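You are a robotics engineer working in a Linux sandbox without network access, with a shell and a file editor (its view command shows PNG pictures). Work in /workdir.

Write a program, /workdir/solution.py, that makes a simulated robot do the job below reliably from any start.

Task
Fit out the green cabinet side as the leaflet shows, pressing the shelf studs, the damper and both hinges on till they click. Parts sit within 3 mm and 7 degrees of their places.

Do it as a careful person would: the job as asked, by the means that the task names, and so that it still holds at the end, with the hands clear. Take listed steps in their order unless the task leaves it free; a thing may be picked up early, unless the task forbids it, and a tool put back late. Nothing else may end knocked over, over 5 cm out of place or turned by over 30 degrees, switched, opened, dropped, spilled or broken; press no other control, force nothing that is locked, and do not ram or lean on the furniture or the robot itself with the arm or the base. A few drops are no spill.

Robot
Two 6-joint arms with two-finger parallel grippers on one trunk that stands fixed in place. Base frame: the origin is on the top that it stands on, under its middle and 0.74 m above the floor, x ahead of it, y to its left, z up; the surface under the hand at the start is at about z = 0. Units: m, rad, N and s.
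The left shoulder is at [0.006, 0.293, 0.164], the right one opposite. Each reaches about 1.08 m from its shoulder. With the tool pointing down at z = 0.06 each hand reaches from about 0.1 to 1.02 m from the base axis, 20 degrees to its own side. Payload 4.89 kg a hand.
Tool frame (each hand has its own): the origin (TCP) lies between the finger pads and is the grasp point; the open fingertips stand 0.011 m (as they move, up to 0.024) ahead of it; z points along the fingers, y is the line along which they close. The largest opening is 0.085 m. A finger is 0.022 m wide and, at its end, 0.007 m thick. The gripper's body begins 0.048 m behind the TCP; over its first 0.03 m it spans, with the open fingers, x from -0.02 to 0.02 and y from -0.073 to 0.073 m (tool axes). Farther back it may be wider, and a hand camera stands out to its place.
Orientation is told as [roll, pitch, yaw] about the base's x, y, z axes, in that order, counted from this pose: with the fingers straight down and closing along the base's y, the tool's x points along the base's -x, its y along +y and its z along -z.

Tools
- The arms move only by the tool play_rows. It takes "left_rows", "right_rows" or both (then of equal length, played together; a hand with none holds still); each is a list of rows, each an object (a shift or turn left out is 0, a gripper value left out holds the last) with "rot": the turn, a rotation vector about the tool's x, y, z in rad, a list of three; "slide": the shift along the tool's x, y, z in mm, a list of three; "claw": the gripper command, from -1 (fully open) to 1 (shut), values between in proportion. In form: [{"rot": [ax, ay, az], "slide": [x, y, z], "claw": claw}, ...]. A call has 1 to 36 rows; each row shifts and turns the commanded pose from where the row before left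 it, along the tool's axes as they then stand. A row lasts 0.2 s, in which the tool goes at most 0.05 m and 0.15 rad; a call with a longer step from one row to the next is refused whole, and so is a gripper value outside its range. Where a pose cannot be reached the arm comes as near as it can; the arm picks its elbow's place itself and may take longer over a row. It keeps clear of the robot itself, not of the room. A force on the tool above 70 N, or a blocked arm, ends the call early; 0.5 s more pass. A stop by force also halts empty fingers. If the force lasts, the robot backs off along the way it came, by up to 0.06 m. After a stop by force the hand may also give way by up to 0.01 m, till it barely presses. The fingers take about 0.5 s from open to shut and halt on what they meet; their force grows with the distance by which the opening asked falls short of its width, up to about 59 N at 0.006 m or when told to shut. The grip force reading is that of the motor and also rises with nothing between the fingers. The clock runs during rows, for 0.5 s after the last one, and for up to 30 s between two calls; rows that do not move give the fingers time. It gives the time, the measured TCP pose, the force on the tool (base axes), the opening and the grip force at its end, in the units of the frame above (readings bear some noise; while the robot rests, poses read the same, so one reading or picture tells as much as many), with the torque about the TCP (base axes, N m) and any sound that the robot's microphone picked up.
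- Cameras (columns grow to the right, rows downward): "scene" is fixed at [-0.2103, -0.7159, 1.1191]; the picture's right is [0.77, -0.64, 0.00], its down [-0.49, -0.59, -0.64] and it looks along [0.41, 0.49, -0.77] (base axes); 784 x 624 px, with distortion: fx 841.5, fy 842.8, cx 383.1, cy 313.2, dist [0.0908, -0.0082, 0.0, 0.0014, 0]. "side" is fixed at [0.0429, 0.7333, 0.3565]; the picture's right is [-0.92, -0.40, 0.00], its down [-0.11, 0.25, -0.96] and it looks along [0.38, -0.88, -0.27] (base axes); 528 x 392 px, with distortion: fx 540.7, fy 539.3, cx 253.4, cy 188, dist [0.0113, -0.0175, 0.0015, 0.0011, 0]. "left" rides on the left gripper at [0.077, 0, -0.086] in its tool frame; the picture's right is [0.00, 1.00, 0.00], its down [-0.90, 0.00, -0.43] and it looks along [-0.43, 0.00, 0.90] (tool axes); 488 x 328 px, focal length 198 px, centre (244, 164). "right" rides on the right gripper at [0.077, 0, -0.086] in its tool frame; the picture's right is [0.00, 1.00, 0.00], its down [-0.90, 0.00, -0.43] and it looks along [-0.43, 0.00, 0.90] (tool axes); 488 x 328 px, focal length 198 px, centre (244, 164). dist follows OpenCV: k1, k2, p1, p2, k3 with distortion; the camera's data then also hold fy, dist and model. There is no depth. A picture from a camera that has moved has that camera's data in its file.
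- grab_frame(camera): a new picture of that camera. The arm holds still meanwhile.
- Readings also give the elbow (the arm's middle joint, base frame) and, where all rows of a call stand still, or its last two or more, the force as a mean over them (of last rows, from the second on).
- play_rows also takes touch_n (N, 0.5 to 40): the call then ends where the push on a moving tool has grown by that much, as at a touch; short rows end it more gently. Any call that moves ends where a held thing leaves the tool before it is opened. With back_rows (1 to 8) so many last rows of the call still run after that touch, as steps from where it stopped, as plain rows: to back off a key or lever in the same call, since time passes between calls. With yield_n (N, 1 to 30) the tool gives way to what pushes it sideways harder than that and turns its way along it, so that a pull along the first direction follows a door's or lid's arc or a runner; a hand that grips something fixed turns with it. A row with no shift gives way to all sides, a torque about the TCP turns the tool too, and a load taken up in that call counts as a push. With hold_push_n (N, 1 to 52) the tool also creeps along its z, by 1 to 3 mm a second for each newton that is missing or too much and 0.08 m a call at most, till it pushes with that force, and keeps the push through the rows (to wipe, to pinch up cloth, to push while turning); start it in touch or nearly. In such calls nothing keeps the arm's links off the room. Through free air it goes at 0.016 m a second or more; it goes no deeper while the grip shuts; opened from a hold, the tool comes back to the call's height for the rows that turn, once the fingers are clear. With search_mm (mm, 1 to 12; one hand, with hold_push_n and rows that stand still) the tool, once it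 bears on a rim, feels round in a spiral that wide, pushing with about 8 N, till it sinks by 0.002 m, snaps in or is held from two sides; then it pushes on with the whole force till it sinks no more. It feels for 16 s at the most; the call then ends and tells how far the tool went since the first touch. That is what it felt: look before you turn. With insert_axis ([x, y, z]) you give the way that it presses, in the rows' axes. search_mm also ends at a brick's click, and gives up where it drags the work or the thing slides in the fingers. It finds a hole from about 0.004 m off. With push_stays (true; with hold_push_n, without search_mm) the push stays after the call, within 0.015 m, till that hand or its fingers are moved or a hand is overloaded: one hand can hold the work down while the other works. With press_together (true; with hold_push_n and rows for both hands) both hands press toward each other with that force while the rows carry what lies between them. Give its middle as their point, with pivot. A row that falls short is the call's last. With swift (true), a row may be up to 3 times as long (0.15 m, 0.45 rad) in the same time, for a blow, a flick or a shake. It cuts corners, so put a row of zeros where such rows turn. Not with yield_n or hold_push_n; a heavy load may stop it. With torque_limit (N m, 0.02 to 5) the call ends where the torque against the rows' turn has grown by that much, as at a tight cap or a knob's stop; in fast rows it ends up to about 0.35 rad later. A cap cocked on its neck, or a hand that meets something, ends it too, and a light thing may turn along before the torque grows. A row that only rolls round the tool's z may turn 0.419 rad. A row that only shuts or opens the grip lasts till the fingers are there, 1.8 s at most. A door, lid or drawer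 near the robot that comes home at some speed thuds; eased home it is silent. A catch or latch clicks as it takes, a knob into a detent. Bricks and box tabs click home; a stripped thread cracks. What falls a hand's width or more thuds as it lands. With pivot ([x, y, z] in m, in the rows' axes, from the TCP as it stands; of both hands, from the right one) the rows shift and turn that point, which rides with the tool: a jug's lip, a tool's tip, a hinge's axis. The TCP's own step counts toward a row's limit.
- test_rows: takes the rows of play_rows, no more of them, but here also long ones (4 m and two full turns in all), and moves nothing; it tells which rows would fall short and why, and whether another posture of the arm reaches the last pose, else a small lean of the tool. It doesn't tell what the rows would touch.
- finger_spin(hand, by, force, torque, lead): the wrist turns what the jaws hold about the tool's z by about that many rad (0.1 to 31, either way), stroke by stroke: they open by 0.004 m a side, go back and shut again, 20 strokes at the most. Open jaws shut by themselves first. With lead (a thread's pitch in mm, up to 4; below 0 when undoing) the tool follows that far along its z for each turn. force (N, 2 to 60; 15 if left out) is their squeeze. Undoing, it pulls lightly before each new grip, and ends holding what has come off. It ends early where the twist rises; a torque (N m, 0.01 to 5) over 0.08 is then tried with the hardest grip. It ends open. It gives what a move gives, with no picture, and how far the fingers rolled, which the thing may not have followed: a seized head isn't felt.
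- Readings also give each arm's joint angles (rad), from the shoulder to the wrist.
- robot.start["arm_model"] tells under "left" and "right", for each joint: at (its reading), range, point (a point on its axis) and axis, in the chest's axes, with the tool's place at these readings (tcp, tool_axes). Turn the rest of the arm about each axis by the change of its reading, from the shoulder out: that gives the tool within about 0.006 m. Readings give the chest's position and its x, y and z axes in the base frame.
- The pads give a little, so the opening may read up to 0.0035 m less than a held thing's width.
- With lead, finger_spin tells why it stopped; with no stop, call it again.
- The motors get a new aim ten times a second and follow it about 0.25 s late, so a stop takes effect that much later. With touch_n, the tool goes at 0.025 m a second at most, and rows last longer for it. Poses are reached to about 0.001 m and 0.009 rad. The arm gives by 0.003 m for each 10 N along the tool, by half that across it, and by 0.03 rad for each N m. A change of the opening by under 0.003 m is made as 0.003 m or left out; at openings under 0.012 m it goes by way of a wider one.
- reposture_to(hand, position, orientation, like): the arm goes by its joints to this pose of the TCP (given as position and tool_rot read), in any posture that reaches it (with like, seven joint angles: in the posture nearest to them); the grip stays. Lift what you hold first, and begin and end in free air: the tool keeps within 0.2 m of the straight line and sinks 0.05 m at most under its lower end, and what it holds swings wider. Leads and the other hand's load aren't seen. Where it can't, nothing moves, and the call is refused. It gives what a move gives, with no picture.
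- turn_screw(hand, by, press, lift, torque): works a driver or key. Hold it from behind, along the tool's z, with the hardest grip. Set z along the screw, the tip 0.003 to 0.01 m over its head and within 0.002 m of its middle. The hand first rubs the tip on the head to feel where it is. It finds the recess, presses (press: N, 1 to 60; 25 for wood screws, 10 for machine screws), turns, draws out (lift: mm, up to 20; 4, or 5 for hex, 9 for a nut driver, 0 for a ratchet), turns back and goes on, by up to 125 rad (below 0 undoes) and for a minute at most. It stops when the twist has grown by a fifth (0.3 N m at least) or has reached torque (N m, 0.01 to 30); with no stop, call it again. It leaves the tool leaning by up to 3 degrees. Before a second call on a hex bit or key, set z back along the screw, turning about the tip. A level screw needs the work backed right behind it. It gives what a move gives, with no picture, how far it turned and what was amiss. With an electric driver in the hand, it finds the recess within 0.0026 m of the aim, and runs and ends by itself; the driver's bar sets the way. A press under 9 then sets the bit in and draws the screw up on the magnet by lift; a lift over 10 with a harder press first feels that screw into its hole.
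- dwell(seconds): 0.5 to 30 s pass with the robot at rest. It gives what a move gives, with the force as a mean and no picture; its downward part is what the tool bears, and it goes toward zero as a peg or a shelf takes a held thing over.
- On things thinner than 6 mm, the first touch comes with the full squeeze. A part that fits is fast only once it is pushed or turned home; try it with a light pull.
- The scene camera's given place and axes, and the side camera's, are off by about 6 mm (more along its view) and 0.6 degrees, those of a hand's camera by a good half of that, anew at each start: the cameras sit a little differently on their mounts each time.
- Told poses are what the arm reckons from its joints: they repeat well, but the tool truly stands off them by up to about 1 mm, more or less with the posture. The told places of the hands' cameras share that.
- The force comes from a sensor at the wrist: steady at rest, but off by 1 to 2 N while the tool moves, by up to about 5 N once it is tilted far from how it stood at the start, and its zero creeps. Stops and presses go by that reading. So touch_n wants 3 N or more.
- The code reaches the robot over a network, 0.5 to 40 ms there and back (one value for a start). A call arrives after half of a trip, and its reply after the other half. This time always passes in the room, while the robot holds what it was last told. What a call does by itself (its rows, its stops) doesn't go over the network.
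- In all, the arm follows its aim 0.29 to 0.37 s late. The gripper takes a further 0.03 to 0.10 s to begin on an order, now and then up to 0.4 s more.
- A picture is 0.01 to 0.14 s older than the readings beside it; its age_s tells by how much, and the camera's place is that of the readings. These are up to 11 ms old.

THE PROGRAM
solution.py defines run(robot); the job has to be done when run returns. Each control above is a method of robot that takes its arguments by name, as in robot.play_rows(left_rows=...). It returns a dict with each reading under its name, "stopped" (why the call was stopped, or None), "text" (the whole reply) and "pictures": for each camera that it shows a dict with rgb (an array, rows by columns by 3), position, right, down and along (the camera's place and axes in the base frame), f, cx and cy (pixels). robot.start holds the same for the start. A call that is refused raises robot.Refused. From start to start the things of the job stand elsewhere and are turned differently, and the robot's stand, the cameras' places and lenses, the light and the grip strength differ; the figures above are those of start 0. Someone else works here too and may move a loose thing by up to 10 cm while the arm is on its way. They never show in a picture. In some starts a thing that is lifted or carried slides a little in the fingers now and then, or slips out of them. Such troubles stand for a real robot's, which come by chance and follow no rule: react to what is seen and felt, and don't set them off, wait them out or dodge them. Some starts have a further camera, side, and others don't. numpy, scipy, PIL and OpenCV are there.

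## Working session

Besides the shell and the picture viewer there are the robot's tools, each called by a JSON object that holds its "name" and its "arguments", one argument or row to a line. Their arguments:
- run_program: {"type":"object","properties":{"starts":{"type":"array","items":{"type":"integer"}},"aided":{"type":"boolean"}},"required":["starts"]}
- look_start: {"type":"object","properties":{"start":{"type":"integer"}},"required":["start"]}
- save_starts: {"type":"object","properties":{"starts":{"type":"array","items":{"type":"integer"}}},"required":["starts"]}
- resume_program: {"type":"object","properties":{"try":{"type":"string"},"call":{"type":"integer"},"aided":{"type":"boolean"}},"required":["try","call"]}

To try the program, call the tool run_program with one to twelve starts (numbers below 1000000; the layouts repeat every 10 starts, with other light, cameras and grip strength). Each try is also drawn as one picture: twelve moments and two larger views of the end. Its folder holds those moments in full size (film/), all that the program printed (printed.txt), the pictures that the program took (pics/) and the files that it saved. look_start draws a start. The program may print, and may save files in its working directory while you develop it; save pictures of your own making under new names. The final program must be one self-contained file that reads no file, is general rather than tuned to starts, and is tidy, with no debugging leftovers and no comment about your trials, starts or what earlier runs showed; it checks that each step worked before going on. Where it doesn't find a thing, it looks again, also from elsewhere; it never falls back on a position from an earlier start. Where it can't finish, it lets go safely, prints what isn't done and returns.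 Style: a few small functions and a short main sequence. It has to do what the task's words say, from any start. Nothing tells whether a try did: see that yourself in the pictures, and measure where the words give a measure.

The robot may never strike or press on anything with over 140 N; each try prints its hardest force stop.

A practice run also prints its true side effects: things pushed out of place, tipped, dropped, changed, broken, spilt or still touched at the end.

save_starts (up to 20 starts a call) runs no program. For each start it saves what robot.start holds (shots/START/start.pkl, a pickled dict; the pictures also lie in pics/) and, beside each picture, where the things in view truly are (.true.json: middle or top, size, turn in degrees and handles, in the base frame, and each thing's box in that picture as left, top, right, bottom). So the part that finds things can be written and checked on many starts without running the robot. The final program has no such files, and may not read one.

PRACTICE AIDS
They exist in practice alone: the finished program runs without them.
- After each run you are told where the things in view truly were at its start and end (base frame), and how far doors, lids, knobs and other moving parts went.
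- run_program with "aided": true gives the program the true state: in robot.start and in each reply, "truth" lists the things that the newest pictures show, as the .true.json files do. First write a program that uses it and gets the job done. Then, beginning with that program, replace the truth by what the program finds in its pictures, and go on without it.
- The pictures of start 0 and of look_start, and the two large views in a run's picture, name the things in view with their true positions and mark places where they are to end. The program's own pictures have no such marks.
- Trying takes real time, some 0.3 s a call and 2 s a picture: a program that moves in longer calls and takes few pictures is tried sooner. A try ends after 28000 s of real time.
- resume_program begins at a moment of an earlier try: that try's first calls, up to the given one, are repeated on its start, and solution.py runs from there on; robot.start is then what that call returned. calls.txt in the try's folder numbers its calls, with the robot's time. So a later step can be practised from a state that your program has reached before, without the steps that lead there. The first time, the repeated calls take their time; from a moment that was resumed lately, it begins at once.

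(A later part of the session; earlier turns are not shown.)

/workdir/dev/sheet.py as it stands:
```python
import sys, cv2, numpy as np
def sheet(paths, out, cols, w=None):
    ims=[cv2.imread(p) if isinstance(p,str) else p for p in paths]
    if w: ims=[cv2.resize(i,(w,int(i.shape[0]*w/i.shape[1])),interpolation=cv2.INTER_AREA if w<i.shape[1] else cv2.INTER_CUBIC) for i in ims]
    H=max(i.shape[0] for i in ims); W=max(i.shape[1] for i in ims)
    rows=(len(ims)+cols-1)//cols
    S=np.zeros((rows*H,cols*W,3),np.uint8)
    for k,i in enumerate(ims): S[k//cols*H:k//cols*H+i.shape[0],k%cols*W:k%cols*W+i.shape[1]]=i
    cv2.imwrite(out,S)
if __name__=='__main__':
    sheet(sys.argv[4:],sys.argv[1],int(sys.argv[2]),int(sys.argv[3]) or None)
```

{"name": "run_program", "arguments": {
  "starts": [0],
  "aided": true
}}

```text
start 0: the program ran to its end; ended at 113 s after 119 calls; force stops 0; side effects: none; picture: runs/004_start0/film.png
truly, at the start (base frame, m): hinge plate middle [0.357, 0.182, 0.018], turned -62.0 degrees; beech dowel middle [0.431, 0.203, 0.022], turned -62.0 degrees; hinge plate middle [0.344, -0.398, 0.018], turned -83.0 degrees; beech dowel middle [0.417, -0.373, 0.022], turned -83.0 degrees; cabinet hinge middle [0.345, 0.266, 0.03], turned -62.0 degrees; shelf stud middle [0.411, 0.24, 0.019], turned -62.0 degrees; cabinet hinge middle [0.382, -0.474, 0.03], turned -83.0 degrees; shelf stud middle [0.421, -0.415, 0.019], turned -83.0 degrees; door damper middle [0.466, -0.388, 0.02], turned -83.0 degrees; leaflet middle [0.659, -0.049, 0.133], turned -92.0 degrees; fittings board middle [0.41, -0.424, 0.018], turned -83.0 degrees; fittings board middle [0.369, 0.227, 0.018], turned -62.0 degrees
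truly, at the end (base frame, m): hinge plate middle [0.357, 0.182, 0.018], turned -62.0 degrees; beech dowel middle [0.431, 0.203, 0.022], turned -62.0 degrees; hinge plate middle [0.344, -0.398, 0.018], turned -83.0 degrees; beech dowel middle [0.417, -0.373, 0.022], turned -83.0 degrees; cabinet hinge middle [0.345, 0.266, 0.03], turned -62.0 degrees; shelf stud middle [0.411, 0.24, 0.019], turned -62.0 degrees; cabinet hinge middle [0.382, -0.474, 0.03], turned -83.0 degrees; shelf stud middle [0.421, -0.415, 0.019], turned -83.0 degrees; door damper middle [0.466, -0.388, 0.02], turned -83.0 degrees; fittings board middle [0.41, -0.424, 0.018], turned -83.0 degrees; fittings board middle [0.369, 0.227, 0.018], turned -62.0 degrees; screw box middle [0.68, -0.64, 0.024], turned -73.0 degrees; leaflet middle [0.659, -0.049, 0.133], turned -92.0 degrees; carpenter pencil middle [0.675, 0.491, 0.004], turned -121.0 degrees
, 0.002, -1.295] [0.7, 0.0, 0.6] 0.0853 0.0
move right [ 0.33 -0.17  0.06] err [-0.6 -0.1 -0.2] [ 0.004  0.003 -0.003] 57.8
cal 58.6 [0.3293, -0.17, 0.0597] [0.002, -0.003, -0.005] [0.2, 0.7, 0.8] 0.0853 0.1
move right [0.33 0.02 0.06] err [-0.5  0.  -0.4] [-0.009 -0.004  0.002] 60.3
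cal 61.1 [0.3298, 0.0197, 0.0598] [-0.004, 0.004, 0.004] [0.0, -0.4, 1.0] 0.0853 0.0
move right [ 0.33 -0.17  0.06] err [-0.2  0.1 -0.3] [ 0.005  0.007 -0.004] 63.3
cal 64.1 [0.3298, -0.1695, 0.0597] [0.003, -0.004, 0.995] [0.5, 1.1, 0.5] 0.0853 0.0
move right [ 0.33 -0.17  0.06] err [-0.6  0.  -0.6] [-0.002  0.005  0.003] 67.8
cal 68.6 [0.3294, -0.17, 0.0594] [0.0, -0.005, -0.995] [0.0, 0.7, 0.3] 0.0853 0.0
move right [ 0.36 -0.08  0.15] err [-0.2 -0.2  0.8] [ 0.0056 -0.001  -0.0037] 70.8
cal 71.6 [0.3598, -0.0802, 0.1508] [0.004, 0.401, -0.004] [0.4, 0.2, 0.3] 0.0853 0.1
move right [ 0.33 -0.15  0.13] err [ 1.   0.  -0.6] [0.001  0.0045 0.0073] 73.2
cal 74.1 [0.3308, -0.1498, 0.1293] [0.4, -0.005, 0.005] [2.0, 0.5, 0.2] 0.0853 0.1
move right [ 0.33 -0.    0.13] err [ 0.2 -0.2  0.5] [-0.001   0.0007 -0.0035] 75.9
cal 76.7 [0.3302, -0.0002, 0.1301] [-0.398, 0.0, -0.006] [-0.5, -0.3, 1.8] 0.0853 0.0
move right [ 0.45 -0.21  0.06] err [-0.1 -0.3  0.5] [ 0.002 -0.004  0.002] 78.5
cal 79.3 [0.4498, -0.2102, 0.0602] [-0.003, 0.002, 0.0] [0.1, 1.0, 0.9] 0.0853 0.1
move right [0.45 0.03 0.07] err [-0.7 -0.1 -0.3] [-0.005 -0.004  0.   ] 81.3
cal 82.2 [0.4496, 0.0295, 0.0698] [-0.003, 0.002, 0.0] [-0.5, 0.2, 0.1] 0.0853 0.0
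move right [ 0.38  -0.424  0.12 ] err [ 1.4  0.4 -1. ] [0.007 0.002 0.002] 85.0
move right [ 0.37 -0.41  0.06] err [-0.4 -0.2 -0.4] [-0.002  0.002  0.002] 87.0
move right [ 0.39  -0.47   0.065] err [ 0.2 -0.2  0.3] [0.002 0.002 0.002] 88.8
move right [ 0.48 -0.39  0.06] err [ 0.8  0.1 -0.2] [ 0.002 -0.007  0.002] 90.9
move right [ 0.45 -0.37  0.06] err [-0.5  0.  -0.7] [ 0.002 -0.003 -0.   ] 94.7
move right [ 0.36  -0.38   0.065] err [-0.2  0.2 -0.5] [-0.004 -0.    -0.004] 96.8
move right [ 0.38  -0.46   0.065] err [ 0.2 -0.1  0.9] [-0.002  0.004  0.006] 98.7
move right [ 0.39 -0.42  0.07] err [ 0.1 -1.   0. ] [-0.004 -0.002 -0.003] 101.3
move right [ 0.39 -0.44  0.07] err [-1.  -0.2 -0.2] [ 0.005 -0.002 -0.002] 105.2
move right [ 0.38  -0.49   0.065] err [ 0.5 -0.4  0.2] [-0.007 -0.002 -0.004] 107.8
move right [ 0.35  -0.42   0.065] err [-0.4  0.2 -0.1] [-0.     0.009 -0.002] 109.7
move right [ 0.45  -0.42   0.065] err [-0.2  0.8 -0.4] [ 0.002 -0.     0.   ] 111.7
```

```bash
cd /workdir; head -52 runs/004_start0/printed.txt
```

```text
move left [0.4  0.35 0.3 ] err [-0.6 -0.4 -0.5] [-0.003  0.002  0.001] 2.2
move right [ 0.37 -0.1   0.2 ] err [ 0.1  0.7 -0.2] [-0.002 -0.002  0.   ] 4.4
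arr 4.4 [0.3701, -0.0993, 0.1998] [-0.002, 0.002, 0.0] [0.1, -0.7, 1.0] 0.0853 0.2
zero 5.2 [0.3703, -0.0995, 0.1999] [0.0, 0.002, 0.0] [0.1, -0.6, 1.0] 0.0853 0.0
zero 6.0 [0.3703, -0.0995, 0.1999] [0.0, 0.002, 0.0] [0.1, -0.6, 0.7] 0.0853 0.1
zero 6.9 [0.3703, -0.0995, 0.1999] [0.0, 0.002, 0.0] [-0.1, -0.2, 1.0] 0.0853 0.1
x.3 7.7 [0.3703, -0.0995, 0.1999] [0.0, 0.002, 0.0] [0.0, -0.5, 0.9] 0.0853 0.0
x.3 8.5 [0.3703, -0.0995, 0.1999] [0.0, 0.002, 0.0] [-0.1, -0.6, 0.9] 0.0853 0.0
x.3 9.3 [0.3697, -0.1005, 0.2] [0.0, 0.002, 0.0] [0.4, -0.2, 0.8] 0.0853 0.1
x.3 10.1 [0.369, -0.0998, 0.2002] [0.0, 0.002, 0.0] [0.9, 0.0, 0.8] 0.0853 0.1
x.3 10.9 [0.369, -0.0998, 0.2002] [0.0, 0.002, 0.0] [0.9, -0.2, 0.7] 0.0853 0.1
x-.3 11.7 [0.369, -0.0998, 0.2002] [0.0, 0.002, 0.0] [0.6, -0.1, 0.6] 0.0853 0.0
x-.3 12.6 [0.369, -0.0998, 0.2002] [0.0, 0.002, 0.0] [0.6, 0.0, 0.6] 0.0853 0.1
x-.3 13.4 [0.3699, -0.1004, 0.1999] [0.0, 0.002, 0.0] [0.1, 0.2, 1.4] 0.0853 0.1
x-.3 14.2 [0.3704, -0.0995, 0.2001] [0.0, 0.002, 0.0] [-0.7, 0.8, 1.1] 0.0853 0.0
x-.3 15.0 [0.3705, -0.0995, 0.2001] [0.0, 0.002, 0.0] [-0.8, 0.7, 0.9] 0.0853 0.0
y.3 15.8 [0.3704, -0.0995, 0.2001] [0.0, 0.002, 0.0] [-0.5, 0.8, 0.9] 0.0853 0.0
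y.3 16.6 [0.3704, -0.0995, 0.2001] [0.0, 0.002, 0.0] [-0.5, 0.9, 0.9] 0.0853 0.0
y.3 17.4 [0.3705, -0.0995, 0.2001] [0.0, 0.002, 0.0] [-0.5, 0.8, 1.0] 0.0853 0.1
y.3 18.2 [0.3705, -0.0982, 0.2] [0.0, 0.002, 0.0] [-0.8, 0.2, 0.4] 0.0853 0.2
y-.3 19.1 [0.3705, -0.0982, 0.2] [0.0, 0.002, 0.0] [-0.8, 0.1, 0.3] 0.0853 0.1
y-.3 19.9 [0.3706, -0.0997, 0.2] [0.0, 0.002, 0.0] [-0.7, 0.2, 0.3] 0.0853 0.1
y-.3 20.7 [0.3705, -0.0996, 0.2] [0.0, 0.002, 0.0] [-0.5, 0.3, 0.4] 0.0853 0.1
y-.3 21.5 [0.3705, -0.0996, 0.2] [0.0, 0.002, 0.0] [-0.6, 0.4, 0.5] 0.0853 0.0
z20 22.3 [0.3702, -0.1, 0.1802] [0.0, 0.002, 0.0] [0.2, 0.4, 1.4] 0.0853 0.1
z20 23.1 [0.3705, -0.1001, 0.1602] [0.0, 0.002, 0.0] [0.5, 0.2, 1.1] 0.0853 0.0
z20 23.9 [0.3706, -0.1, 0.14] [0.0, 0.002, 0.0] [-0.3, 0.9, 1.3] 0.0853 0.0
z20 24.8 [0.3707, -0.0997, 0.1203] [0.0, 0.002, 0.0] [0.1, 0.5, 1.0] 0.0853 0.0
z-20 25.6 [0.3707, -0.1, 0.1402] [0.0, 0.0, 0.0] [0.0, 0.2, 0.2] 0.0853 0.1
z-20 26.4 [0.3703, -0.1002, 0.1599] [0.0, 0.0, 0.0] [0.3, 0.2, 0.1] 0.0853 0.0
z-20 27.2 [0.3703, -0.1001, 0.18] [0.0, 0.0, 0.0] [-0.2, 0.5, 0.4] 0.0853 0.1
z-20 28.0 [0.3701, -0.1004, 0.2001] [0.0, 0.0, 0.0] [0.4, 0.7, 0.6] 0.0853 0.1
y120 29.2 [0.3705, 0.0208, 0.2002] [-0.005, 0.0, 0.0] [0.0, 0.2, 0.9] 0.0853 0.1
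y-120 30.4 [0.3704, -0.1001, 0.1999] [0.004, 0.002, 0.0] [0.3, 0.8, 0.8] 0.0853 0.1
y120 31.7 [0.3703, 0.0206, 0.2002] [-0.005, 0.0, 0.0] [0.7, 0.1, 0.4] 0.0853 0.1
y-120 32.9 [0.3707, -0.0997, 0.1998] [0.004, 0.002, 0.0] [0.1, 0.9, 0.8] 0.0853 0.1
y120 34.1 [0.3705, 0.0208, 0.2001] [-0.005, 0.0, 0.0] [-0.1, 0.0, 1.0] 0.0853 0.0
y-120 35.3 [0.3706, -0.1, 0.1998] [0.005, 0.002, 0.0] [0.0, 0.5, 0.2] 0.0853 0.0
claw-0.5 36.5 [0.3706, -0.0998, 0.1998] [0.002, 0.002, 0.0] [0.2, 0.5, -0.3] 0.0639 0.2
claw0 37.5 [0.3706, -0.0999, 0.1997] [0.002, 0.002, 0.0] [-0.1, 0.7, -0.2] 0.0418 0.1
claw0.3 38.5 [0.3706, -0.0999, 0.1997] [0.002, 0.002, 0.0] [0.1, 0.9, 0.0] 0.0301 0.0
claw0.5 39.6 [0.3706, -0.0999, 0.1997] [0.002, 0.002, 0.0] [-0.1, 0.5, 0.1] 0.0211 0.1
claw0.7 40.6 [0.3706, -0.0999, 0.1997] [0.002, 0.002, 0.0] [0.3, 0.7, 0.1] 0.0133 0.1
claw1 41.6 [0.3706, -0.0999, 0.1997] [0.002, 0.002, 0.0] [0.1, 0.9, 0.0] 0.0 45.2
claw-1 43.0 [0.3706, -0.0999, 0.1996] [0.002, 0.002, 0.0] [0.2, 0.8, 0.0] 0.0853 0.1
move right [ 0.37 -0.08  0.2 ] err [-0.6  0.1  0.4] [-0.005  0.005 -0.   ] 43.8
cal 44.6 [0.3694, -0.08, 0.2004] [-0.003, -0.005, 0.0] [0.6, 0.2, 1.3] 0.0853 0.1
move right [ 0.35 -0.08  0.13] err [-0.4  0.  -0.1] [ 0.002 -0.002 -0.   ] 45.7
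cal 46.5 [0.3498, -0.08, 0.1303] [0.003, 0.0, 0.0] [0.9, 0.9, 1.0] 0.0853 0.1
move right [ 0.37 -0.08  0.13] err [ 0.9  0.4 -0.2] [ 0.002 -0.004  0.002] 49.1
cal 49.9 [0.3708, -0.0796, 0.1297] [0.0, 0.002, 1.299] [-0.2, 0.5, 1.1] 0.0853 0.1
move right [ 0.37 -0.08  0.13] err [0.9 0.6 0. ] [-0.004 -0.002  0.003] 54.4
```

```bash
cd /workdir; cat > dev/v0.py <<'E'
import numpy as np, cv2, pickle, glob
from scipy.spatial.transform import Rotation as Rot
from scipy.optimize import least_squares
from sheet import sheet
np.set_printoptions(suppress=True,linewidth=170,precision=4)
def load(f):
    r=pickle.load(open(f,'rb')); return list(r['pictures'].values())[0]
class Cam:
    def __init__(s,p,d=np.zeros(6)):
        s.rgb=p['rgb']; R=Rot.from_matrix(np.array([p['right'],p['down'],p['along']]).T).as_matrix()
        s.R=R@Rot.from_rotvec(d[3:6]).as_matrix(); s.p=np.array(p['position'])+R@d[:3]
        s.f=p['f']*(1+(d[6] if len(d)>6 else 0)); s.c=np.array([p['cx'],p['cy']])-0.5+(d[7:9] if len(d)>7 else 0)
    def proj(s,X):
        q=(np.asarray(X)-s.p)@s.R; return q[...,:2]/q[...,2:]*s.f+s.c
    def back(s,uv,z):
        uv=np.asarray(uv,float); q=np.concatenate([(uv-s.c)/s.f,np.ones(uv.shape[:-1]+(1,))],-1)@s.R.T
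        return s.p+q*((z-s.p[2])/q[...,2])[...,None]
def holes(rgb):
    g=rgb[...,1].astype(np.float32)
    bg=cv2.medianBlur(rgb,31).astype(np.float32)
    green=(bg[...,1]>bg[...,0]*1.05)&(bg[...,1]>bg[...,2]*1.02)
    ratio=g/(bg[...,1]+1)
    n,lab,st,ce=cv2.connectedComponentsWithStats(((ratio<0.6)&green).astype(np.uint8))
    out=[]
    for i in range(1,n):
        if not 3<=st[i,4]<500: continue
        m=cv2.dilate((lab==i).astype(np.uint8),np.ones((5,5),np.uint8))>0
        ring=(cv2.dilate(m.astype(np.uint8),np.ones((3,3),np.uint8))>0)&~m
        if ratio[ring].min()<0.8 or m[0].any() or m[:,0].any() or m[:,-1].any(): continue
        w=np.clip(1-g/np.median(g[ring]),0,1)*m
        yy,xx=np.nonzero(m); ww=w[yy,xx]
        out.append([(xx*ww).sum()/ww.sum(),(yy*ww).sum()/ww.sum(),ww.sum()])
    return np.array(out)
E
cat > dev/cal0.py <<'E'
from v0 import *
P=[load(f) for f in sorted(glob.glob('../runs/004_start0/cal*.pkl'))]
H=[holes(p['rgb']) for p in P]
print([len(h) for h in H])
X=Cam(P[0]).back(H[0][:,:2],0.02)
print(X)
obs=[]
for k,(p,h) in enumerate(zip(P,H)):
    Y=Cam(p).back(h[:,:2],0.02)
    for y,uv in zip(Y,h):
        d=np.linalg.norm(X-y,axis=1)
        if d.min()<0.012: obs.append((k,d.argmin(),uv))
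n=len(X)
for nd in (6,7,9):
    def res(v):
        C=[Cam(p,v[:nd]) for p in P]; XX=np.c_[v[nd+1:].reshape(n,2),np.full(n,v[nd])]
        return np.concatenate([C[k].proj(XX[j])-uv[:2] for k,j,uv in obs])
    r=least_squares(res,np.r_[np.zeros(nd),0.02,X[:,:2].ravel()],x_scale='jac')
    print(nd,r.x[:nd+1],r.fun.std())
    if nd==6:
        best=r; np.save('d_right0.npy',r.x[:6])
        f=r.fun.reshape(-1,2); K=np.array([o[0] for o in obs])
        for k in range(len(P)): print(k,f[K==k].mean(0),f[K==k].std(0))
# free per-view pose
def res(v):
    C=[Cam(p,np.r_[best.x[:6]+v[3+2*n+6*k:9+2*n+6*k],v[:3]]) for k,p in enumerate(P)]; XX=np.c_[v[3:3+2*n].reshape(n,2),np.full(n,best.x[6])]
    return np.r_[np.concatenate([C[k].proj(XX[j])-uv[:2] for k,j,uv in obs]),(v[3+2*n:].reshape(-1,6)*[200,200,200,60,60,60]).ravel()]
r=least_squares(res,np.r_[0,0,0,best.x[7:],np.zeros(6*len(P))],x_scale='jac')
print(r.x[:3],r.fun[:2*len(obs)].std()); print(r.x[3+2*n:].reshape(-1,6)*1000)
XY=r.x[3:3+2*n].reshape(n,2)
o=np.argsort(XY[:,0]); a,b=sorted(o[-3:],key=lambda i:XY[i,1])[::2]
ey=XY[b]-XY[a]; ey/=np.linalg.norm(ey); ex=np.array([ey[1],-ey[0]]); c=(XY[a]+XY[b])/2
print(c,np.degrees(np.arctan2(ex[1],ex[0])))
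for j in range(n):
    ds=[]
    for k,jj,uv in obs:
        if jj==j:
            C=Cam(P[k],best.x[:6]); q=C.back(uv[:2]+np.array([[0,0],[1,0],[0,1]]),best.x[6]); ds.append(2*np.sqrt(uv[2]*np.linalg.norm(np.cross(q[1]-q[0],q[2]-q[0]))/np.pi))
    print(j,((XY[j]-c)@np.c_[ex,ey]*1000).round(2),round(np.median(ds)*1000,2))
E
cd dev; python3 cal0.py
```

```text
[13, 12, 7, 7, 8, 8, 4, 6, 11, 11, 11, 1, 2]
[[ 0.2788 -0.1114  0.02  ]
 [ 0.2868 -0.2017  0.02  ]
 [ 0.2868 -0.17    0.02  ]
 [ 0.2867  0.0074  0.02  ]
 [ 0.2867  0.0394  0.02  ]
 [ 0.2947 -0.0296  0.02  ]
 [ 0.3027 -0.2539  0.02  ]
 [ 0.3027 -0.1114  0.02  ]
 [ 0.3106 -0.1857  0.02  ]
 [ 0.3107  0.0233  0.02  ]
 [ 0.4058 -0.2285  0.02  ]
 [ 0.4069  0.0666  0.02  ]
 [ 0.4066 -0.0296  0.02  ]]
6 [ 0.0035 -0.      0.0007  0.0016 -0.0068 -0.0033  0.0183] 0.10185132885744912
0 [-0.001   0.0729] [0.0454 0.0393]
1 [-0.0374  0.0172] [0.0306 0.0594]
2 [-0.025  -0.0674] [0.0283 0.0369]
3 [-0.116  -0.0814] [0.0649 0.0756]
4 [0.1454 0.0414] [0.0503 0.0891]
5 [0.0344 0.0731] [0.059  0.0423]
6 [-0.0807 -0.1586] [0.0921 0.0705]
7 [-0.1016  0.0387] [0.0596 0.1364]
8 [ 0.1352 -0.0442] [0.0353 0.0433]
9 [-0.0819  0.1134] [0.0776 0.0747]
10 [-0.0126 -0.1054] [0.0374 0.0436]
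11 [0.1097 0.1071] [0. 0.]
12 [ 0.0307 -0.2249] [0.0809 0.0164]
7 [ 0.0035 -0.      0.0006  0.0017 -0.0068 -0.0032  0.0008  0.0183] 0.1011866630391281
9 [ 0.0035 -0.      0.0006  0.0013 -0.0063 -0.0032  0.0009  0.1671  0.1058  0.0183] 0.0994402776899862
[0.0005 0.0671 0.0323] 0.033550786862390596
[[ 0.1536  0.1237  0.0374  0.0957 -0.2884 -0.4652]
 [ 0.0126  0.1107 -0.0565  0.2575 -0.1888  0.1502]
 [ 0.0533 -0.0241 -0.0769  0.1904 -0.0018 -0.4523]
 [-0.1128  0.1422  0.1145  0.7991  0.1101 -0.0023]
 [ 0.0924 -0.0901  0.0143 -0.9851  0.1928  0.2164]
 [ 0.0468  0.1188  0.0763  0.0952 -0.4449  0.3941]
 [ 0.0306 -0.082  -0.2103  0.1311 -0.4343 -0.5339]
 [-0.0357  0.1273  0.1838  0.2797 -0.1306  0.0655]
 [ 0.191  -0.0451 -0.0502 -0.1235 -0.0108 -0.079 ]
 [ 0.0154  0.1854  0.1003  0.1972 -0.2278 -0.2323]
 [ 0.0267 -0.1371  0.0477 -0.2342 -0.2286  0.4849]
 [ 0.0526  0.0727  0.0225 -0.1111  0.0809 -0.0023]
 [-0.0101 -0.1722 -0.1961  0.3283 -0.0985  0.1593]]
[ 0.4066 -0.0801] 0.03561531260986105
0 [-127.93  -29.89] 7.94
1 [-119.95 -120.89] 7.96
2 [-119.94  -88.88] 7.9
3 [-119.88   89.09] 7.78
4 [-119.89  121.07] 7.77
5 [-111.86   52.08] 5.07
6 [-103.89 -173.77] 9.11
7 [-103.91  -29.89] 5.93
8 [ -95.9  -104.88] 5.91
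9 [-95.86 105.04] 5.86
10 [   0.  -147.9] 7.88
11 [  0.  147.9] 7.74
12 [ 0.05 52.  ] 4.96
```

```bash
cd /workdir/dev; cat >> v0.py <<'E'
def ortho(C,o,eu,ev,ur,vr,s=8,grid=10):
    """picture of plane o+u*eu+v*ev, u to the right, v up; mm ranges"""
    u=np.arange(ur[0],ur[1],1/s); v=np.arange(vr[1],vr[0],-1/s)
    U,V=np.meshgrid(u,v); X=o+(U[...,None]*eu+V[...,None]*ev)/1000
    m=C.proj(X).astype(np.float32)
    im=cv2.remap(C.rgb[...,::-1].copy(),m[...,0],m[...,1],cv2.INTER_CUBIC)
    for a in range(int(np.ceil(ur[0]/grid))*grid,ur[1],grid):
        cv2.putText(im,str(a),(int((a-ur[0])*s)-8,12),0,0.4,(0,255,255))
        for b in range(int(np.ceil(vr[0]/grid))*grid,vr[1],grid):
            cv2.drawMarker(im,(int((a-ur[0])*s),int((vr[1]-b)*s)),(255,0,255),cv2.MARKER_CROSS,7)
    for b in range(int(np.ceil(vr[0]/grid))*grid,vr[1],grid): cv2.putText(im,str(b),(0,int((vr[1]-b)*s)+4),0,0.4,(0,255,255))
    return im
E
cat > m1.py <<'E'
from v0 import *
d=np.load('d_right0.npy')
C=[Cam(load(f),d) for f in sorted(glob.glob('../runs/004_start0/brd*.pkl'))]
a=np.radians(6.6); ex=np.array([np.cos(a),np.sin(a),0]); ey=np.array([-ex[1],ex[0],0]); ez=np.array([0,0,1.])
ims=[ortho(C[0],np.array([0.41,-0.4244,0.016]),ex,ey,(-120,120),(-90,90),4),
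 ortho(C[4],np.array([0.382,-0.474,0.043]),ex,ey,(-68,68),(-45,45),7),
 ortho(C[10],np.array([0.344,-0.398,0.030]),ex,ey,(-48,48),(-35,35),10),
 ortho(C[11],np.array([0.466,-0.388,0.033]),ex,ey,(-48,48),(-35,35),10)]
sheet(ims,'../view/a.png',2)
E
python3 m1.py
```

```text
(no output)
```

View /workdir/view/a.png

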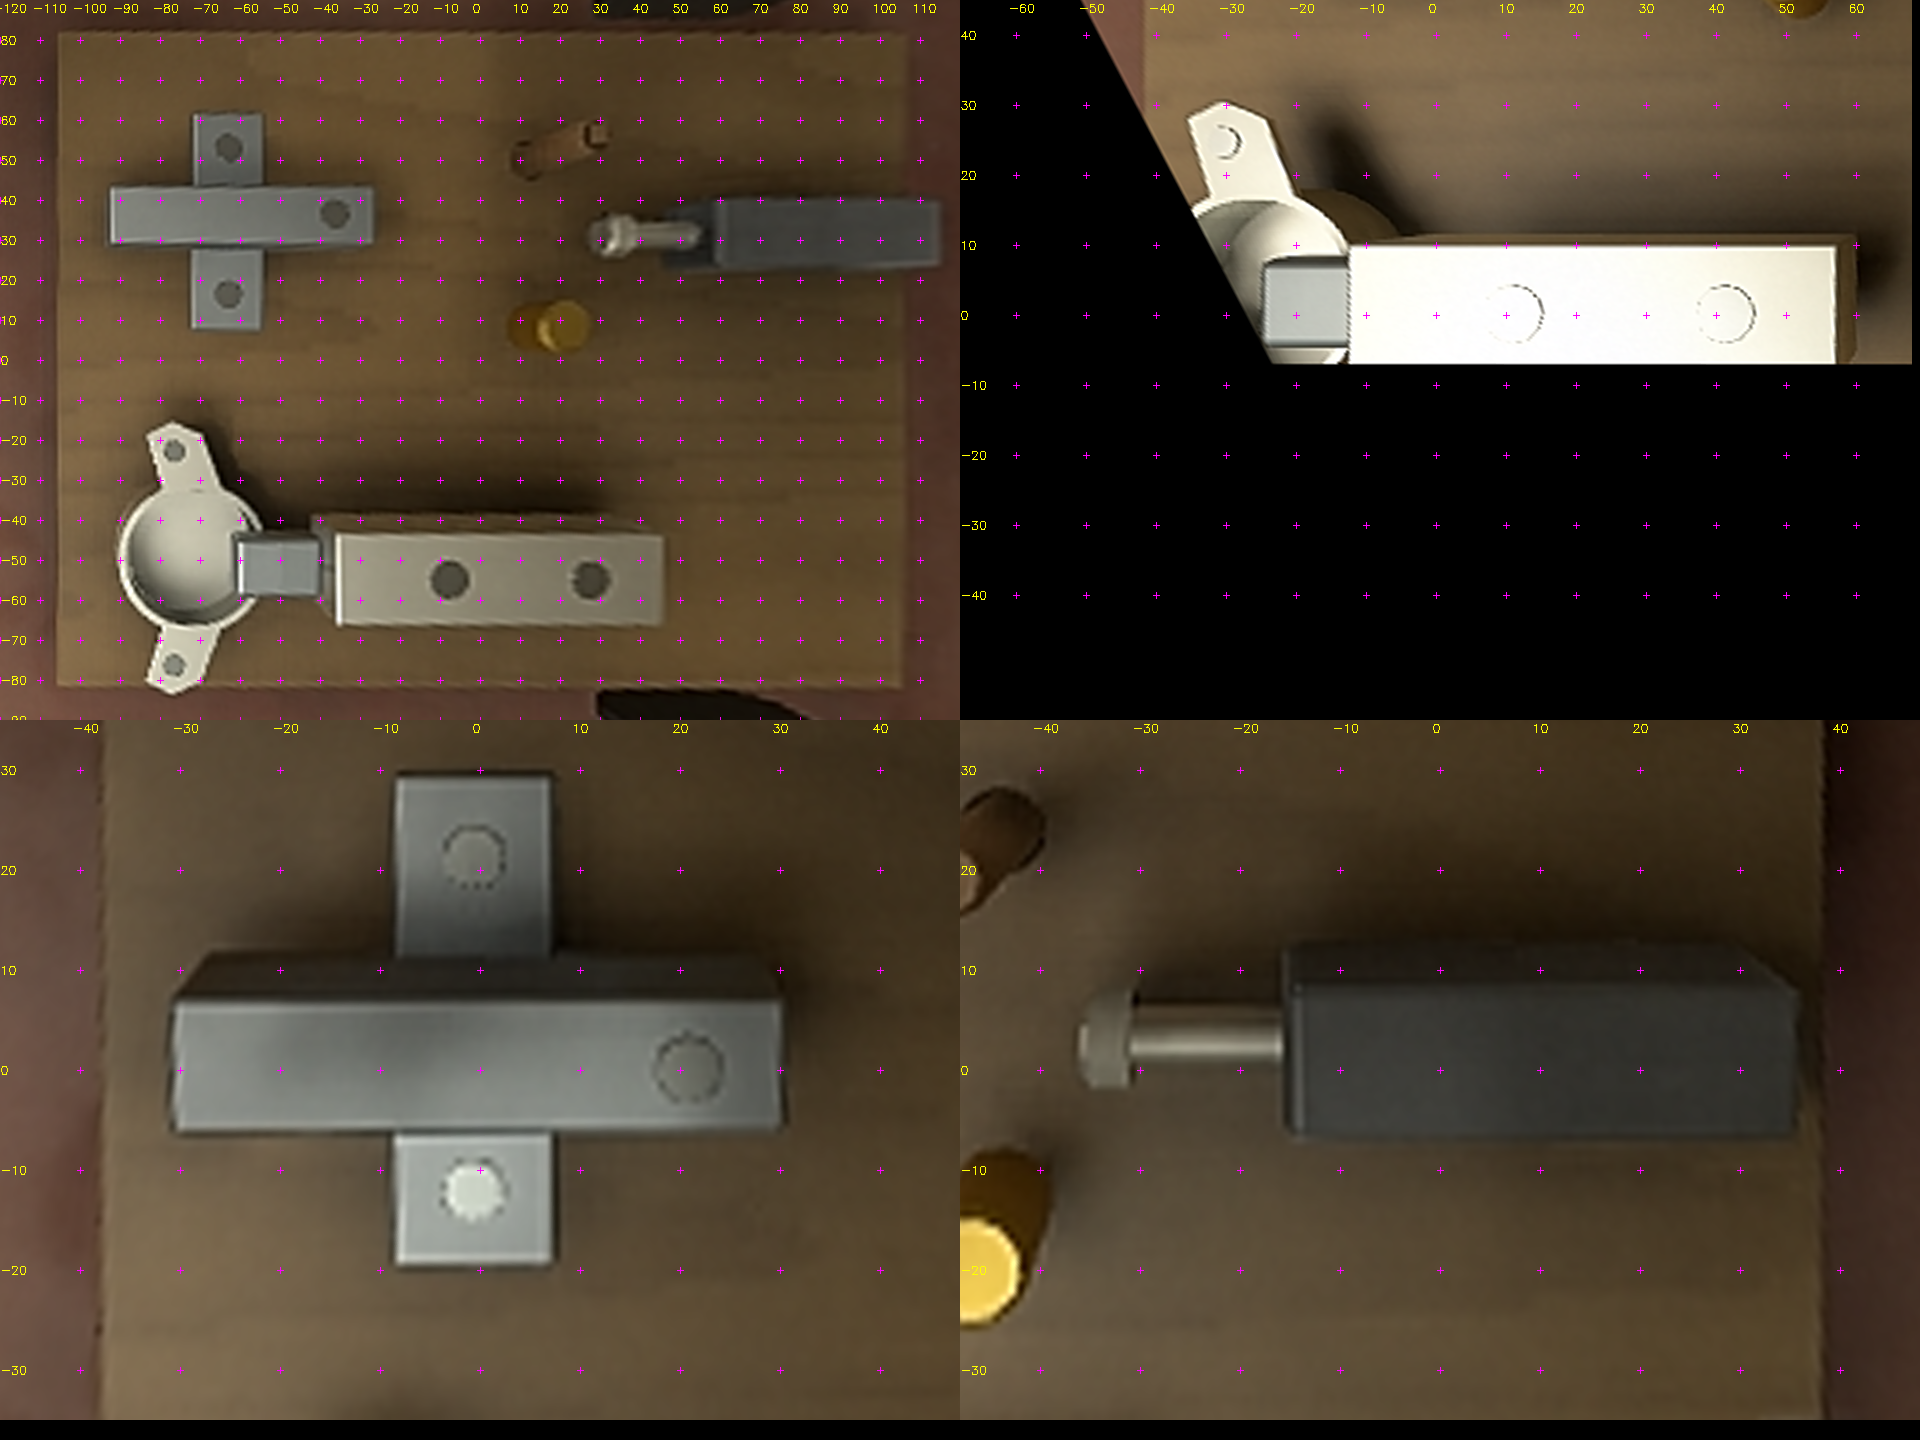

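```bash
cd /workdir; cat > dev/lib0.py <<'E'
import numpy as np, cv2, pickle
from scipy.spatial.transform import Rotation as Rot
DOWN=np.diag([-1.,1.,-1.])
def ori(yaw=0,pitch=0,roll=0): return Rot.from_euler('xyz',[roll,pitch,yaw]).as_matrix()@DOWN
class Bot:
    def __init__(s,robot):
        s.r=robot; s.last=robot.start
        if 'left_position' not in s.last: s.last=robot.dwell(seconds=0.5)
        s.cmd={h:s.pose(h) for h in ('left','right')}
    def pose(s,h):
        return np.array(s.last[h+'_position']), Rot.from_euler('xyz',s.last[h+'_tool_rot']).as_matrix()@DOWN
    def rows(s,h,p,R,step=0.045,turn=0.14):
        p0,R0=s.cmd[h]
        rv=Rot.from_matrix(R0.T@R).as_rotvec()
        n=max(1,int(np.ceil(max(np.linalg.norm(p-p0)/step,np.linalg.norm(rv)/turn))))
        out=[]
        for i in range(n):
            Ri=R0@Rot.from_rotvec(rv*i/n).as_matrix()
            out.append(dict(rot=(rv/n).tolist(),slide=(Ri.T@(p-p0)/n*1000).tolist()))
        return out
    def show(s,h,t=''):
        l=s.last; print(t,l['time_s'],l[h+'_position'],l[h+'_tool_rot'],'F',l[h+'_wrist_force'],'M',l[h+'_moment'],'w',l[h+'_gripper_width'],l[h+'_gripper_force'],[x for x in l['text'].split('\n') if not x.startswith(('left','right','chest','time'))])
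    def play(s,h,rows,tag='',**k):
        s.last=s.r.play_rows(**{h+'_rows':rows},**k)
        if s.last['stopped'] or 'hold_push_n' in k: s.cmd[h]=s.pose(h)
        if tag or s.last['stopped']: s.show(h,tag)
        return s.last
    def move(s,h,p,R,tag='',step=0.045,claw=None,**k):
        p=np.array(p,float)
        rows=s.rows(h,p,R,step); s.cmd[h]=(p,R)
        if claw is not None: rows[0]['claw']=claw
        for i in range(0,len(rows),36): s.play(h,rows[i:i+36],tag,**k)
        q,Q=s.pose(h)
        if np.linalg.norm(q-p)>0.002: print('move',h,p.round(4),'err',((q-p)*1000).round(1),Rot.from_matrix(Q.T@R).as_rotvec().round(4),s.last['time_s'])
    def grab(s,c,name):
        r=s.r.grab_frame(camera=c)
        pickle.dump(r,open(f'{name}.pkl','wb'))
        return r
E
cat dev/lib0.py > solution.py; cat >> solution.py <<'E'
def run(robot):
    b=Bot(robot)
    RL=ori(-1.57,-1.1)
    b.move('left',[0.37,0.15,0.3],ori())
    b.move('left',np.array([0.37,0.07,0.22])-RL@[0.077,0,-0.086],RL,'left')
    yaw=np.radians(6.6); ex=np.array([np.cos(yaw),np.sin(yaw),0]); R=ori(yaw)
    for name,p in [('dowel',[0.417,-0.373,0.048]),('stud',[0.421,-0.415,0.044]),('damper',np.array([0.466,-0.388,0.044])+ex*0.010),('plate',[0.344,-0.398,0.046]),('hinge',np.array([0.382,-0.474,0.054])+ex*0.022)]:
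        p=np.array(p)
        b.move('right',p+[0,0,0.05],R,claw=0.3); b.play('right',[{}]); b.grab('right',name+'_hover')
        b.move('right',p,R,'down',step=0.02); b.play('right',[{}]); b.grab('right',name+'_pre')
        b.play('right',[dict(claw=1)],'shut'); b.grab('right',name+'_grip')
        b.move('right',p+[0,0,0.05],R,'lift',step=0.01); b.grab('right',name+'_lift')
        b.move('right',[0.37,-0.08,0.235],ori(),'show'); b.play('right',[{}]);b.grab('left',name+'_side'); b.grab('right',name+'_air')
        b.move('right',[0.37,-0.08,0.235],ori(-1.57),'show'); b.play('right',[{}]);b.grab('left',name+'_front')
        b.move('right',[0.37,-0.09,0.23],ori(0,0,1.0),'show'); b.play('right',[{}]);b.grab('left',name+'_under')
        b.move('right',[0.37,-0.2,0.2],ori())
        b.move('right',p+[0,0,0.02],R)
        b.move('right',p,R,'back',step=0.005,touch_n=6)
        b.play('right',[dict(claw=0.3)],'open')
        b.move('right',p+[0,0,0.05],R,'up')
E
```

```text
(no output)
```

{"name": "run_program", "arguments": {
  "starts": [0],
  "aided": true
}}

```text
start 0: the program ran to its end; ended at 134 s after 127 calls; force stops 0; side effects: none; picture: runs/005_start0/film.png
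truly, at the start (base frame, m): hinge plate middle [0.357, 0.182, 0.018], turned -62.0 degrees; beech dowel middle [0.431, 0.203, 0.022], turned -62.0 degrees; hinge plate middle [0.344, -0.398, 0.018], turned -83.0 degrees; beech dowel middle [0.417, -0.373, 0.022], turned -83.0 degrees; cabinet hinge middle [0.345, 0.266, 0.03], turned -62.0 degrees; shelf stud middle [0.411, 0.24, 0.019], turned -62.0 degrees; cabinet hinge middle [0.382, -0.474, 0.03], turned -83.0 degrees; shelf stud middle [0.421, -0.415, 0.019], turned -83.0 degrees; door damper middle [0.466, -0.388, 0.02], turned -83.0 degrees; leaflet middle [0.659, -0.049, 0.133], turned -92.0 degrees; fittings board middle [0.41, -0.424, 0.018], turned -83.0 degrees; fittings board middle [0.369, 0.227, 0.018], turned -62.0 degrees
truly, at the end (base frame, m): hinge plate middle [0.357, 0.182, 0.018], turned -62.0 degrees; beech dowel middle [0.431, 0.203, 0.022], turned -62.0 degrees; hinge plate middle [0.343, -0.398, 0.018], turned -83.0 degrees; beech dowel middle [0.416, -0.373, 0.022], turned -83.0 degrees; cabinet hinge middle [0.345, 0.266, 0.03], turned -62.0 degrees; shelf stud middle [0.411, 0.24, 0.019], turned -62.0 degrees; cabinet hinge middle [0.38, -0.474, 0.03], turned -84.0 degrees; shelf stud middle [0.421, -0.415, 0.019], turned -84.0 degrees; door damper middle [0.466, -0.388, 0.02], turned -84.0 degrees; fittings board middle [0.41, -0.425, 0.018], turned -84.0 degrees; leaflet middle [0.659, -0.049, 0.133], turned -92.0 degrees; screw box middle [0.68, -0.64, 0.024], turned -73.0 degrees; fittings board middle [0.369, 0.227, 0.018], turned -62.0 degrees
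2 []
move right [ 0.37  -0.08   0.235] err [-1.9  0.2 -1. ] [0. 0. 0.] 90.8
show 94.7 [0.3633, -0.0799, 0.2337] [0.056, -0.001, -1.51] F [-21.5, -1.9, -2.1] M [-0.04, -2.01, 2.01] w 0.0139 58.2 []
move right [ 0.37  -0.08   0.235] err [-6.7  0.1 -1.3] [ 0.056  -0.0007  0.06  ] 94.7
show 98.8 [0.3691, -0.0899, 0.2291] [1.002, -0.003, -0.005] F [3.7, 0.2, -0.7] M [0.02, 0.19, 0.5] w 0.0139 58.5 []
move right [ 0.344 -0.398  0.066] err [-1.9 -0.4 -0.9] [-0.      0.003  -0.0002] 103.9
back 105.5 [0.3425, -0.3979, 0.0453] [0.0, -0.002, 0.115] F [0.3, 1.1, 1.6] M [-0.11, 0.04, 0.01] w 0.0139 58.7 []
open 106.5 [0.3425, -0.3979, 0.0453] [0.0, -0.002, 0.115] F [0.4, 0.8, 1.2] M [-0.11, 0.05, 0.01] w 0.0295 0.0 []
up 107.6 [0.3421, -0.3979, 0.095] [0.0, -0.003, 0.115] F [-0.3, 0.8, 0.2] M [-0.12, -0.03, -0.03] w 0.0295 0.0 []
move right [ 0.344 -0.398  0.096] err [-1.9  0.1 -1. ] [-0.      0.003  -0.0002] 107.6
down 110.8 [0.4021, -0.4712, 0.0531] [0.002, -0.002, 0.115] F [-0.8, 0.4, 0.7] M [-0.04, -0.1, 0.02] w 0.0295 0.0 []
shut 112.7 [0.4021, -0.4712, 0.0534] [0.0, -0.004, 0.115] F [-0.9, -0.3, 1.1] M [0.04, -0.15, 0.02] w 0.0201 59.1 []
lift 114.5 [0.4018, -0.4711, 0.103] [0.002, -0.004, 0.115] F [-0.4, 0.5, -0.7] M [-0.06, -0.05, 0.01] w 0.0201 58.7 []
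move right [ 0.4039 -0.4715  0.104 ] err [-2.1  0.4 -1. ] [ 0.002   0.004  -0.0002] 114.5
show 117.2 [0.3683, -0.0798, 0.234] [-0.004, 0.002, 0.002] F [-0.2, 0.6, -0.3] M [-0.06, -0.02, 0.0] w 0.0201 59.1 []
show 121.2 [0.3639, -0.0797, 0.2342] [0.058, -0.002, -1.513] F [-21.4, -1.3, 0.1] M [0.11, -2.01, 1.99] w 0.0201 58.9 []
move right [ 0.37  -0.08   0.235] err [-6.1  0.3 -0.8] [0.058  0.0003 0.057 ] 121.2
show 125.3 [0.3687, -0.0899, 0.2292] [1.005, -0.002, -0.002] F [2.6, 0.3, -1.7] M [0.09, 0.09, 0.38] w 0.0201 59.2 []
move right [ 0.37 -0.2   0.2 ] err [-1.6  0.5 -1.3] [-0.003 -0.    -0.003] 128.3
move right [ 0.4039 -0.4715  0.074 ] err [-2.9 -0.  -1.6] [-0.002  -0.     -0.0082] 130.3
back 131.8 [0.401, -0.4714, 0.0532] [-0.002, 0.002, 0.107] F [-0.8, 0.9, 2.9] M [-0.06, -0.06, 0.03] w 0.0201 58.1 []
move right [ 0.4039 -0.4715  0.054 ] err [-2.9  0.1 -0.8] [-0.002  -0.002  -0.0082] 131.8
open 132.8 [0.4008, -0.4714, 0.0524] [-0.002, 0.002, 0.115] F [-0.4, 0.2, 1.6] M [-0.02, -0.04, 0.01] w 0.0301 0.0 []
up 133.8 [0.4004, -0.4713, 0.1024] [-0.003, 0.0, 0.115] F [-0.1, 0.2, 0.1] M [-0.01, -0.01, 0.0] w 0.0301 0.1 []
move right [ 0.4039 -0.4715  0.104 ] err [-3.5  0.2 -1.6] [-0.003  -0.     -0.0002] 133.8
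```

```bash
cd /workdir; head -42 runs/005_start0/printed.txt | cut -c1-170; cd dev; cat > m2.py <<'E'
from v0 import *
N=['dowel','stud','damper','plate','hinge']
def im(n,crop,g=1):
    a=cv2.rotate(load(f'../runs/005_start0/{n}.pkl')['rgb'][...,::-1].copy(),cv2.ROTATE_180)[crop[1]:crop[3],crop[0]:crop[2]]
    return (255*(a/255.)**g).astype(np.uint8)
ims=[im(n+'_side',(124,60,364,230),0.6) for n in N]+[im(n+'_under',(124,40,364,210),0.6) for n in N]+[im(n+'_pre',(124,40,364,250),0.7) for n in N]+[im(n+'_lift',(124,70,364,300),0.7) for n in N]
sheet(ims,'../view/a.png',5,390)
E
python3 m2.py
```

```text
left 5.1 [0.3701, -0.0416, 0.2497] [0.002, -1.102, -1.573] F [-2.0, 4.3, -1.4] M [-0.35, -0.09, 0.17] w 0.0853 0.0 []
down 8.9 [0.4169, -0.3735, 0.0511] [-0.007, -0.003, 0.11] F [-4.4, 0.4, 11.8] M [-0.35, 0.05, -0.08] w 0.0301 1.1 []
move right [ 0.417 -0.373  0.048] err [-0.1 -0.5  3.1] [-0.007   0.003  -0.0052] 8.9
shut 10.8 [0.4179, -0.373, 0.0499] [0.002, -0.004, 0.117] F [-0.4, -0.4, 7.0] M [-0.09, 0.11, 0.01] w 0.0081 58.6 []
lift 12.4 [0.4168, -0.3721, 0.0981] [0.004, -0.004, 0.117] F [0.2, -0.1, -0.3] M [0.03, 0.03, 0.0] w 0.0081 58.2 []
show 14.7 [0.3698, -0.0793, 0.2353] [0.0, -0.004, 0.005] F [-0.2, 0.0, 0.7] M [0.0, -0.04, 0.0] w 0.0081 58.3 []
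show 18.5 [0.3639, -0.08, 0.2348] [0.057, -0.004, -1.504] F [-21.8, -1.4, -1.0] M [-0.05, -2.03, 2.01] w 0.0081 58.6 []
move right [ 0.37  -0.08   0.235] err [-6.1  0.  -0.2] [0.0571 0.0021 0.0661] 18.5
show 22.7 [0.37, -0.09, 0.23] [1.0, 0.0, 0.0] F [3.5, 0.7, -1.1] M [0.08, 0.17, 0.5] w 0.0081 58.9 []
back 29.2 [0.4171, -0.3728, 0.0496] [0.002, -0.002, 0.112] F [1.3, 0.0, 1.8] M [0.0, 0.17, 0.02] w 0.0081 58.7 ["stopped in row 5 (right hand): the force on the tool chan
open 30.2 [0.4171, -0.3725, 0.05] [0.002, -0.002, 0.113] F [0.4, 1.2, 2.7] M [0.05, 0.1, 0.02] w 0.0301 0.1 []
up 31.2 [0.4166, -0.3726, 0.0978] [0.002, -0.002, 0.112] F [0.2, 0.6, 0.6] M [-0.07, 0.03, -0.01] w 0.0304 0.1 []
down 34.1 [0.4211, -0.415, 0.044] [0.002, 0.0, 0.112] F [0.5, 0.6, 0.6] M [-0.07, 0.06, 0.01] w 0.0304 0.0 []
shut 35.9 [0.4211, -0.4154, 0.0444] [0.0, -0.002, 0.12] F [0.6, -1.9, 1.0] M [-0.1, 0.04, 0.02] w 0.0121 58.9 []
lift 37.5 [0.4204, -0.4148, 0.0943] [0.002, -0.002, 0.12] F [0.5, 0.4, 0.0] M [-0.05, 0.08, 0.0] w 0.0121 58.8 []
show 40.0 [0.3691, -0.0795, 0.2348] [-0.002, -0.002, 0.007] F [0.4, -0.2, 0.2] M [0.04, 0.04, 0.0] w 0.0121 59.2 []
show 43.9 [0.3636, -0.0791, 0.2343] [0.053, 0.0, -1.506] F [-21.0, -2.4, -0.7] M [0.09, -1.91, 2.02] w 0.0121 58.5 []
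move right [ 0.37  -0.08   0.235] err [-6.4  0.9 -0.7] [ 0.053  -0.0017  0.064 ] 43.9
show 47.9 [0.3687, -0.0899, 0.2304] [1.0, 0.0, 0.003] F [3.6, 0.6, -0.7] M [0.02, 0.19, 0.5] w 0.0121 58.6 []
back 54.4 [0.4203, -0.4152, 0.0442] [-0.003, 0.002, 0.115] F [0.2, -0.6, 1.6] M [-0.01, 0.06, 0.01] w 0.0121 58.6 []
open 55.4 [0.4203, -0.4152, 0.0442] [-0.003, 0.002, 0.115] F [0.4, -0.2, 1.2] M [0.01, 0.06, 0.02] w 0.0304 0.0 []
up 56.4 [0.4203, -0.4151, 0.0944] [-0.003, 0.002, 0.115] F [0.1, 0.1, 0.7] M [-0.02, 0.02, 0.0] w 0.0304 0.1 []
down 59.5 [0.4752, -0.3867, 0.0437] [-0.002, 0.004, 0.115] F [-0.4, 0.7, 0.7] M [-0.09, -0.04, 0.01] w 0.0304 0.1 []
shut 61.3 [0.4753, -0.3867, 0.044] [-0.003, 0.002, 0.115] F [0.0, 0.2, 1.2] M [-0.03, 0.02, 0.0] w 0.0161 58.9 []
lift 62.9 [0.4754, -0.3868, 0.0938] [-0.003, 0.002, 0.115] F [-0.5, 1.0, 0.7] M [-0.12, -0.06, 0.02] w 0.0161 58.9 []
show 65.3 [0.3688, -0.0798, 0.2345] [-0.001, -0.004, 0.0] F [0.2, 0.4, 0.4] M [-0.07, 0.04, -0.01] w 0.0161 58.4 []
show 69.2 [0.3635, -0.0796, 0.234] [0.059, 0.0, -1.51] F [-21.3, -2.3, -1.3] M [0.07, -2.01, 1.95] w 0.0161 58.4 []
move right [ 0.37  -0.08   0.235] err [-6.5  0.4 -1. ] [ 0.059  -0.0018  0.06  ] 69.2
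show 73.2 [0.3693, -0.0902, 0.2294] [1.005, 0.001, -0.002] F [3.8, 0.1, -1.1] M [0.1, 0.19, 0.53] w 0.0161 58.8 []
back 79.8 [0.475, -0.3874, 0.0439] [0.002, 0.002, 0.11] F [-0.1, 0.3, 3.2] M [-0.03, 0.09, 0.02] w 0.0161 58.6 []
open 80.8 [0.4747, -0.3873, 0.043] [0.002, 0.002, 0.119] F [0.1, 0.7, 1.2] M [-0.09, 0.03, 0.02] w 0.0295 0.0 []
up 81.8 [0.4745, -0.3873, 0.0934] [0.002, 0.0, 0.119] F [0.2, 1.0, -0.3] M [-0.15, 0.04, 0.0] w 0.0295 0.0 []
down 85.1 [0.3431, -0.3979, 0.0452] [0.003, 0.002, 0.119] F [0.1, 0.6, 1.6] M [-0.06, 0.02, 0.02] w 0.0295 0.1 []
shut 87.0 [0.343, -0.3978, 0.0453] [0.001, 0.0, 0.119] F [0.4, -0.1, 1.4] M [-0.03, 0.04, 0.01] w 0.0139 58.4 []
lift 88.6 [0.3424, -0.3976, 0.0946] [0.001, 0.002, 0.119] F [-0.3, 0.5, -0.2] M [-0.06, -0.02, -0.01] w 0.0139 58.5 []
move right [ 0.344 -0.398  0.096] err [-1.6  0.4 -1.4] [ 0.001  -0.002   0.0038] 88.6
show 90.8 [0.3681, -0.0798, 0.234] [0.0, 0.0, 0.0] F [0.8, 0.7, 0.1] M [-0.07, 0.11, 0.01] w 0.0139 59.2 []
move right [ 0.37  -0.08   0.235] err [-1.9  0.2 -1. ] [0. 0. 0.] 90.8
show 94.7 [0.3633, -0.0799, 0.2337] [0.056, -0.001, -1.51] F [-21.5, -1.9, -2.1] M [-0.04, -2.01, 2.01] w 0.0139 58.2 []
move right [ 0.37  -0.08   0.235] err [-6.7  0.1 -1.3] [ 0.056  -0.0007  0.06  ] 94.7
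show 98.8 [0.3691, -0.0899, 0.2291] [1.002, -0.003, -0.005] F [3.7, 0.2, -0.7] M [0.02, 0.19, 0.5] w 0.0139 58.5 []
move right [ 0.344 -0.398  0.066] err [-1.9 -0.4 -0.9] [-0.      0.003  -0.0002] 103.9
```

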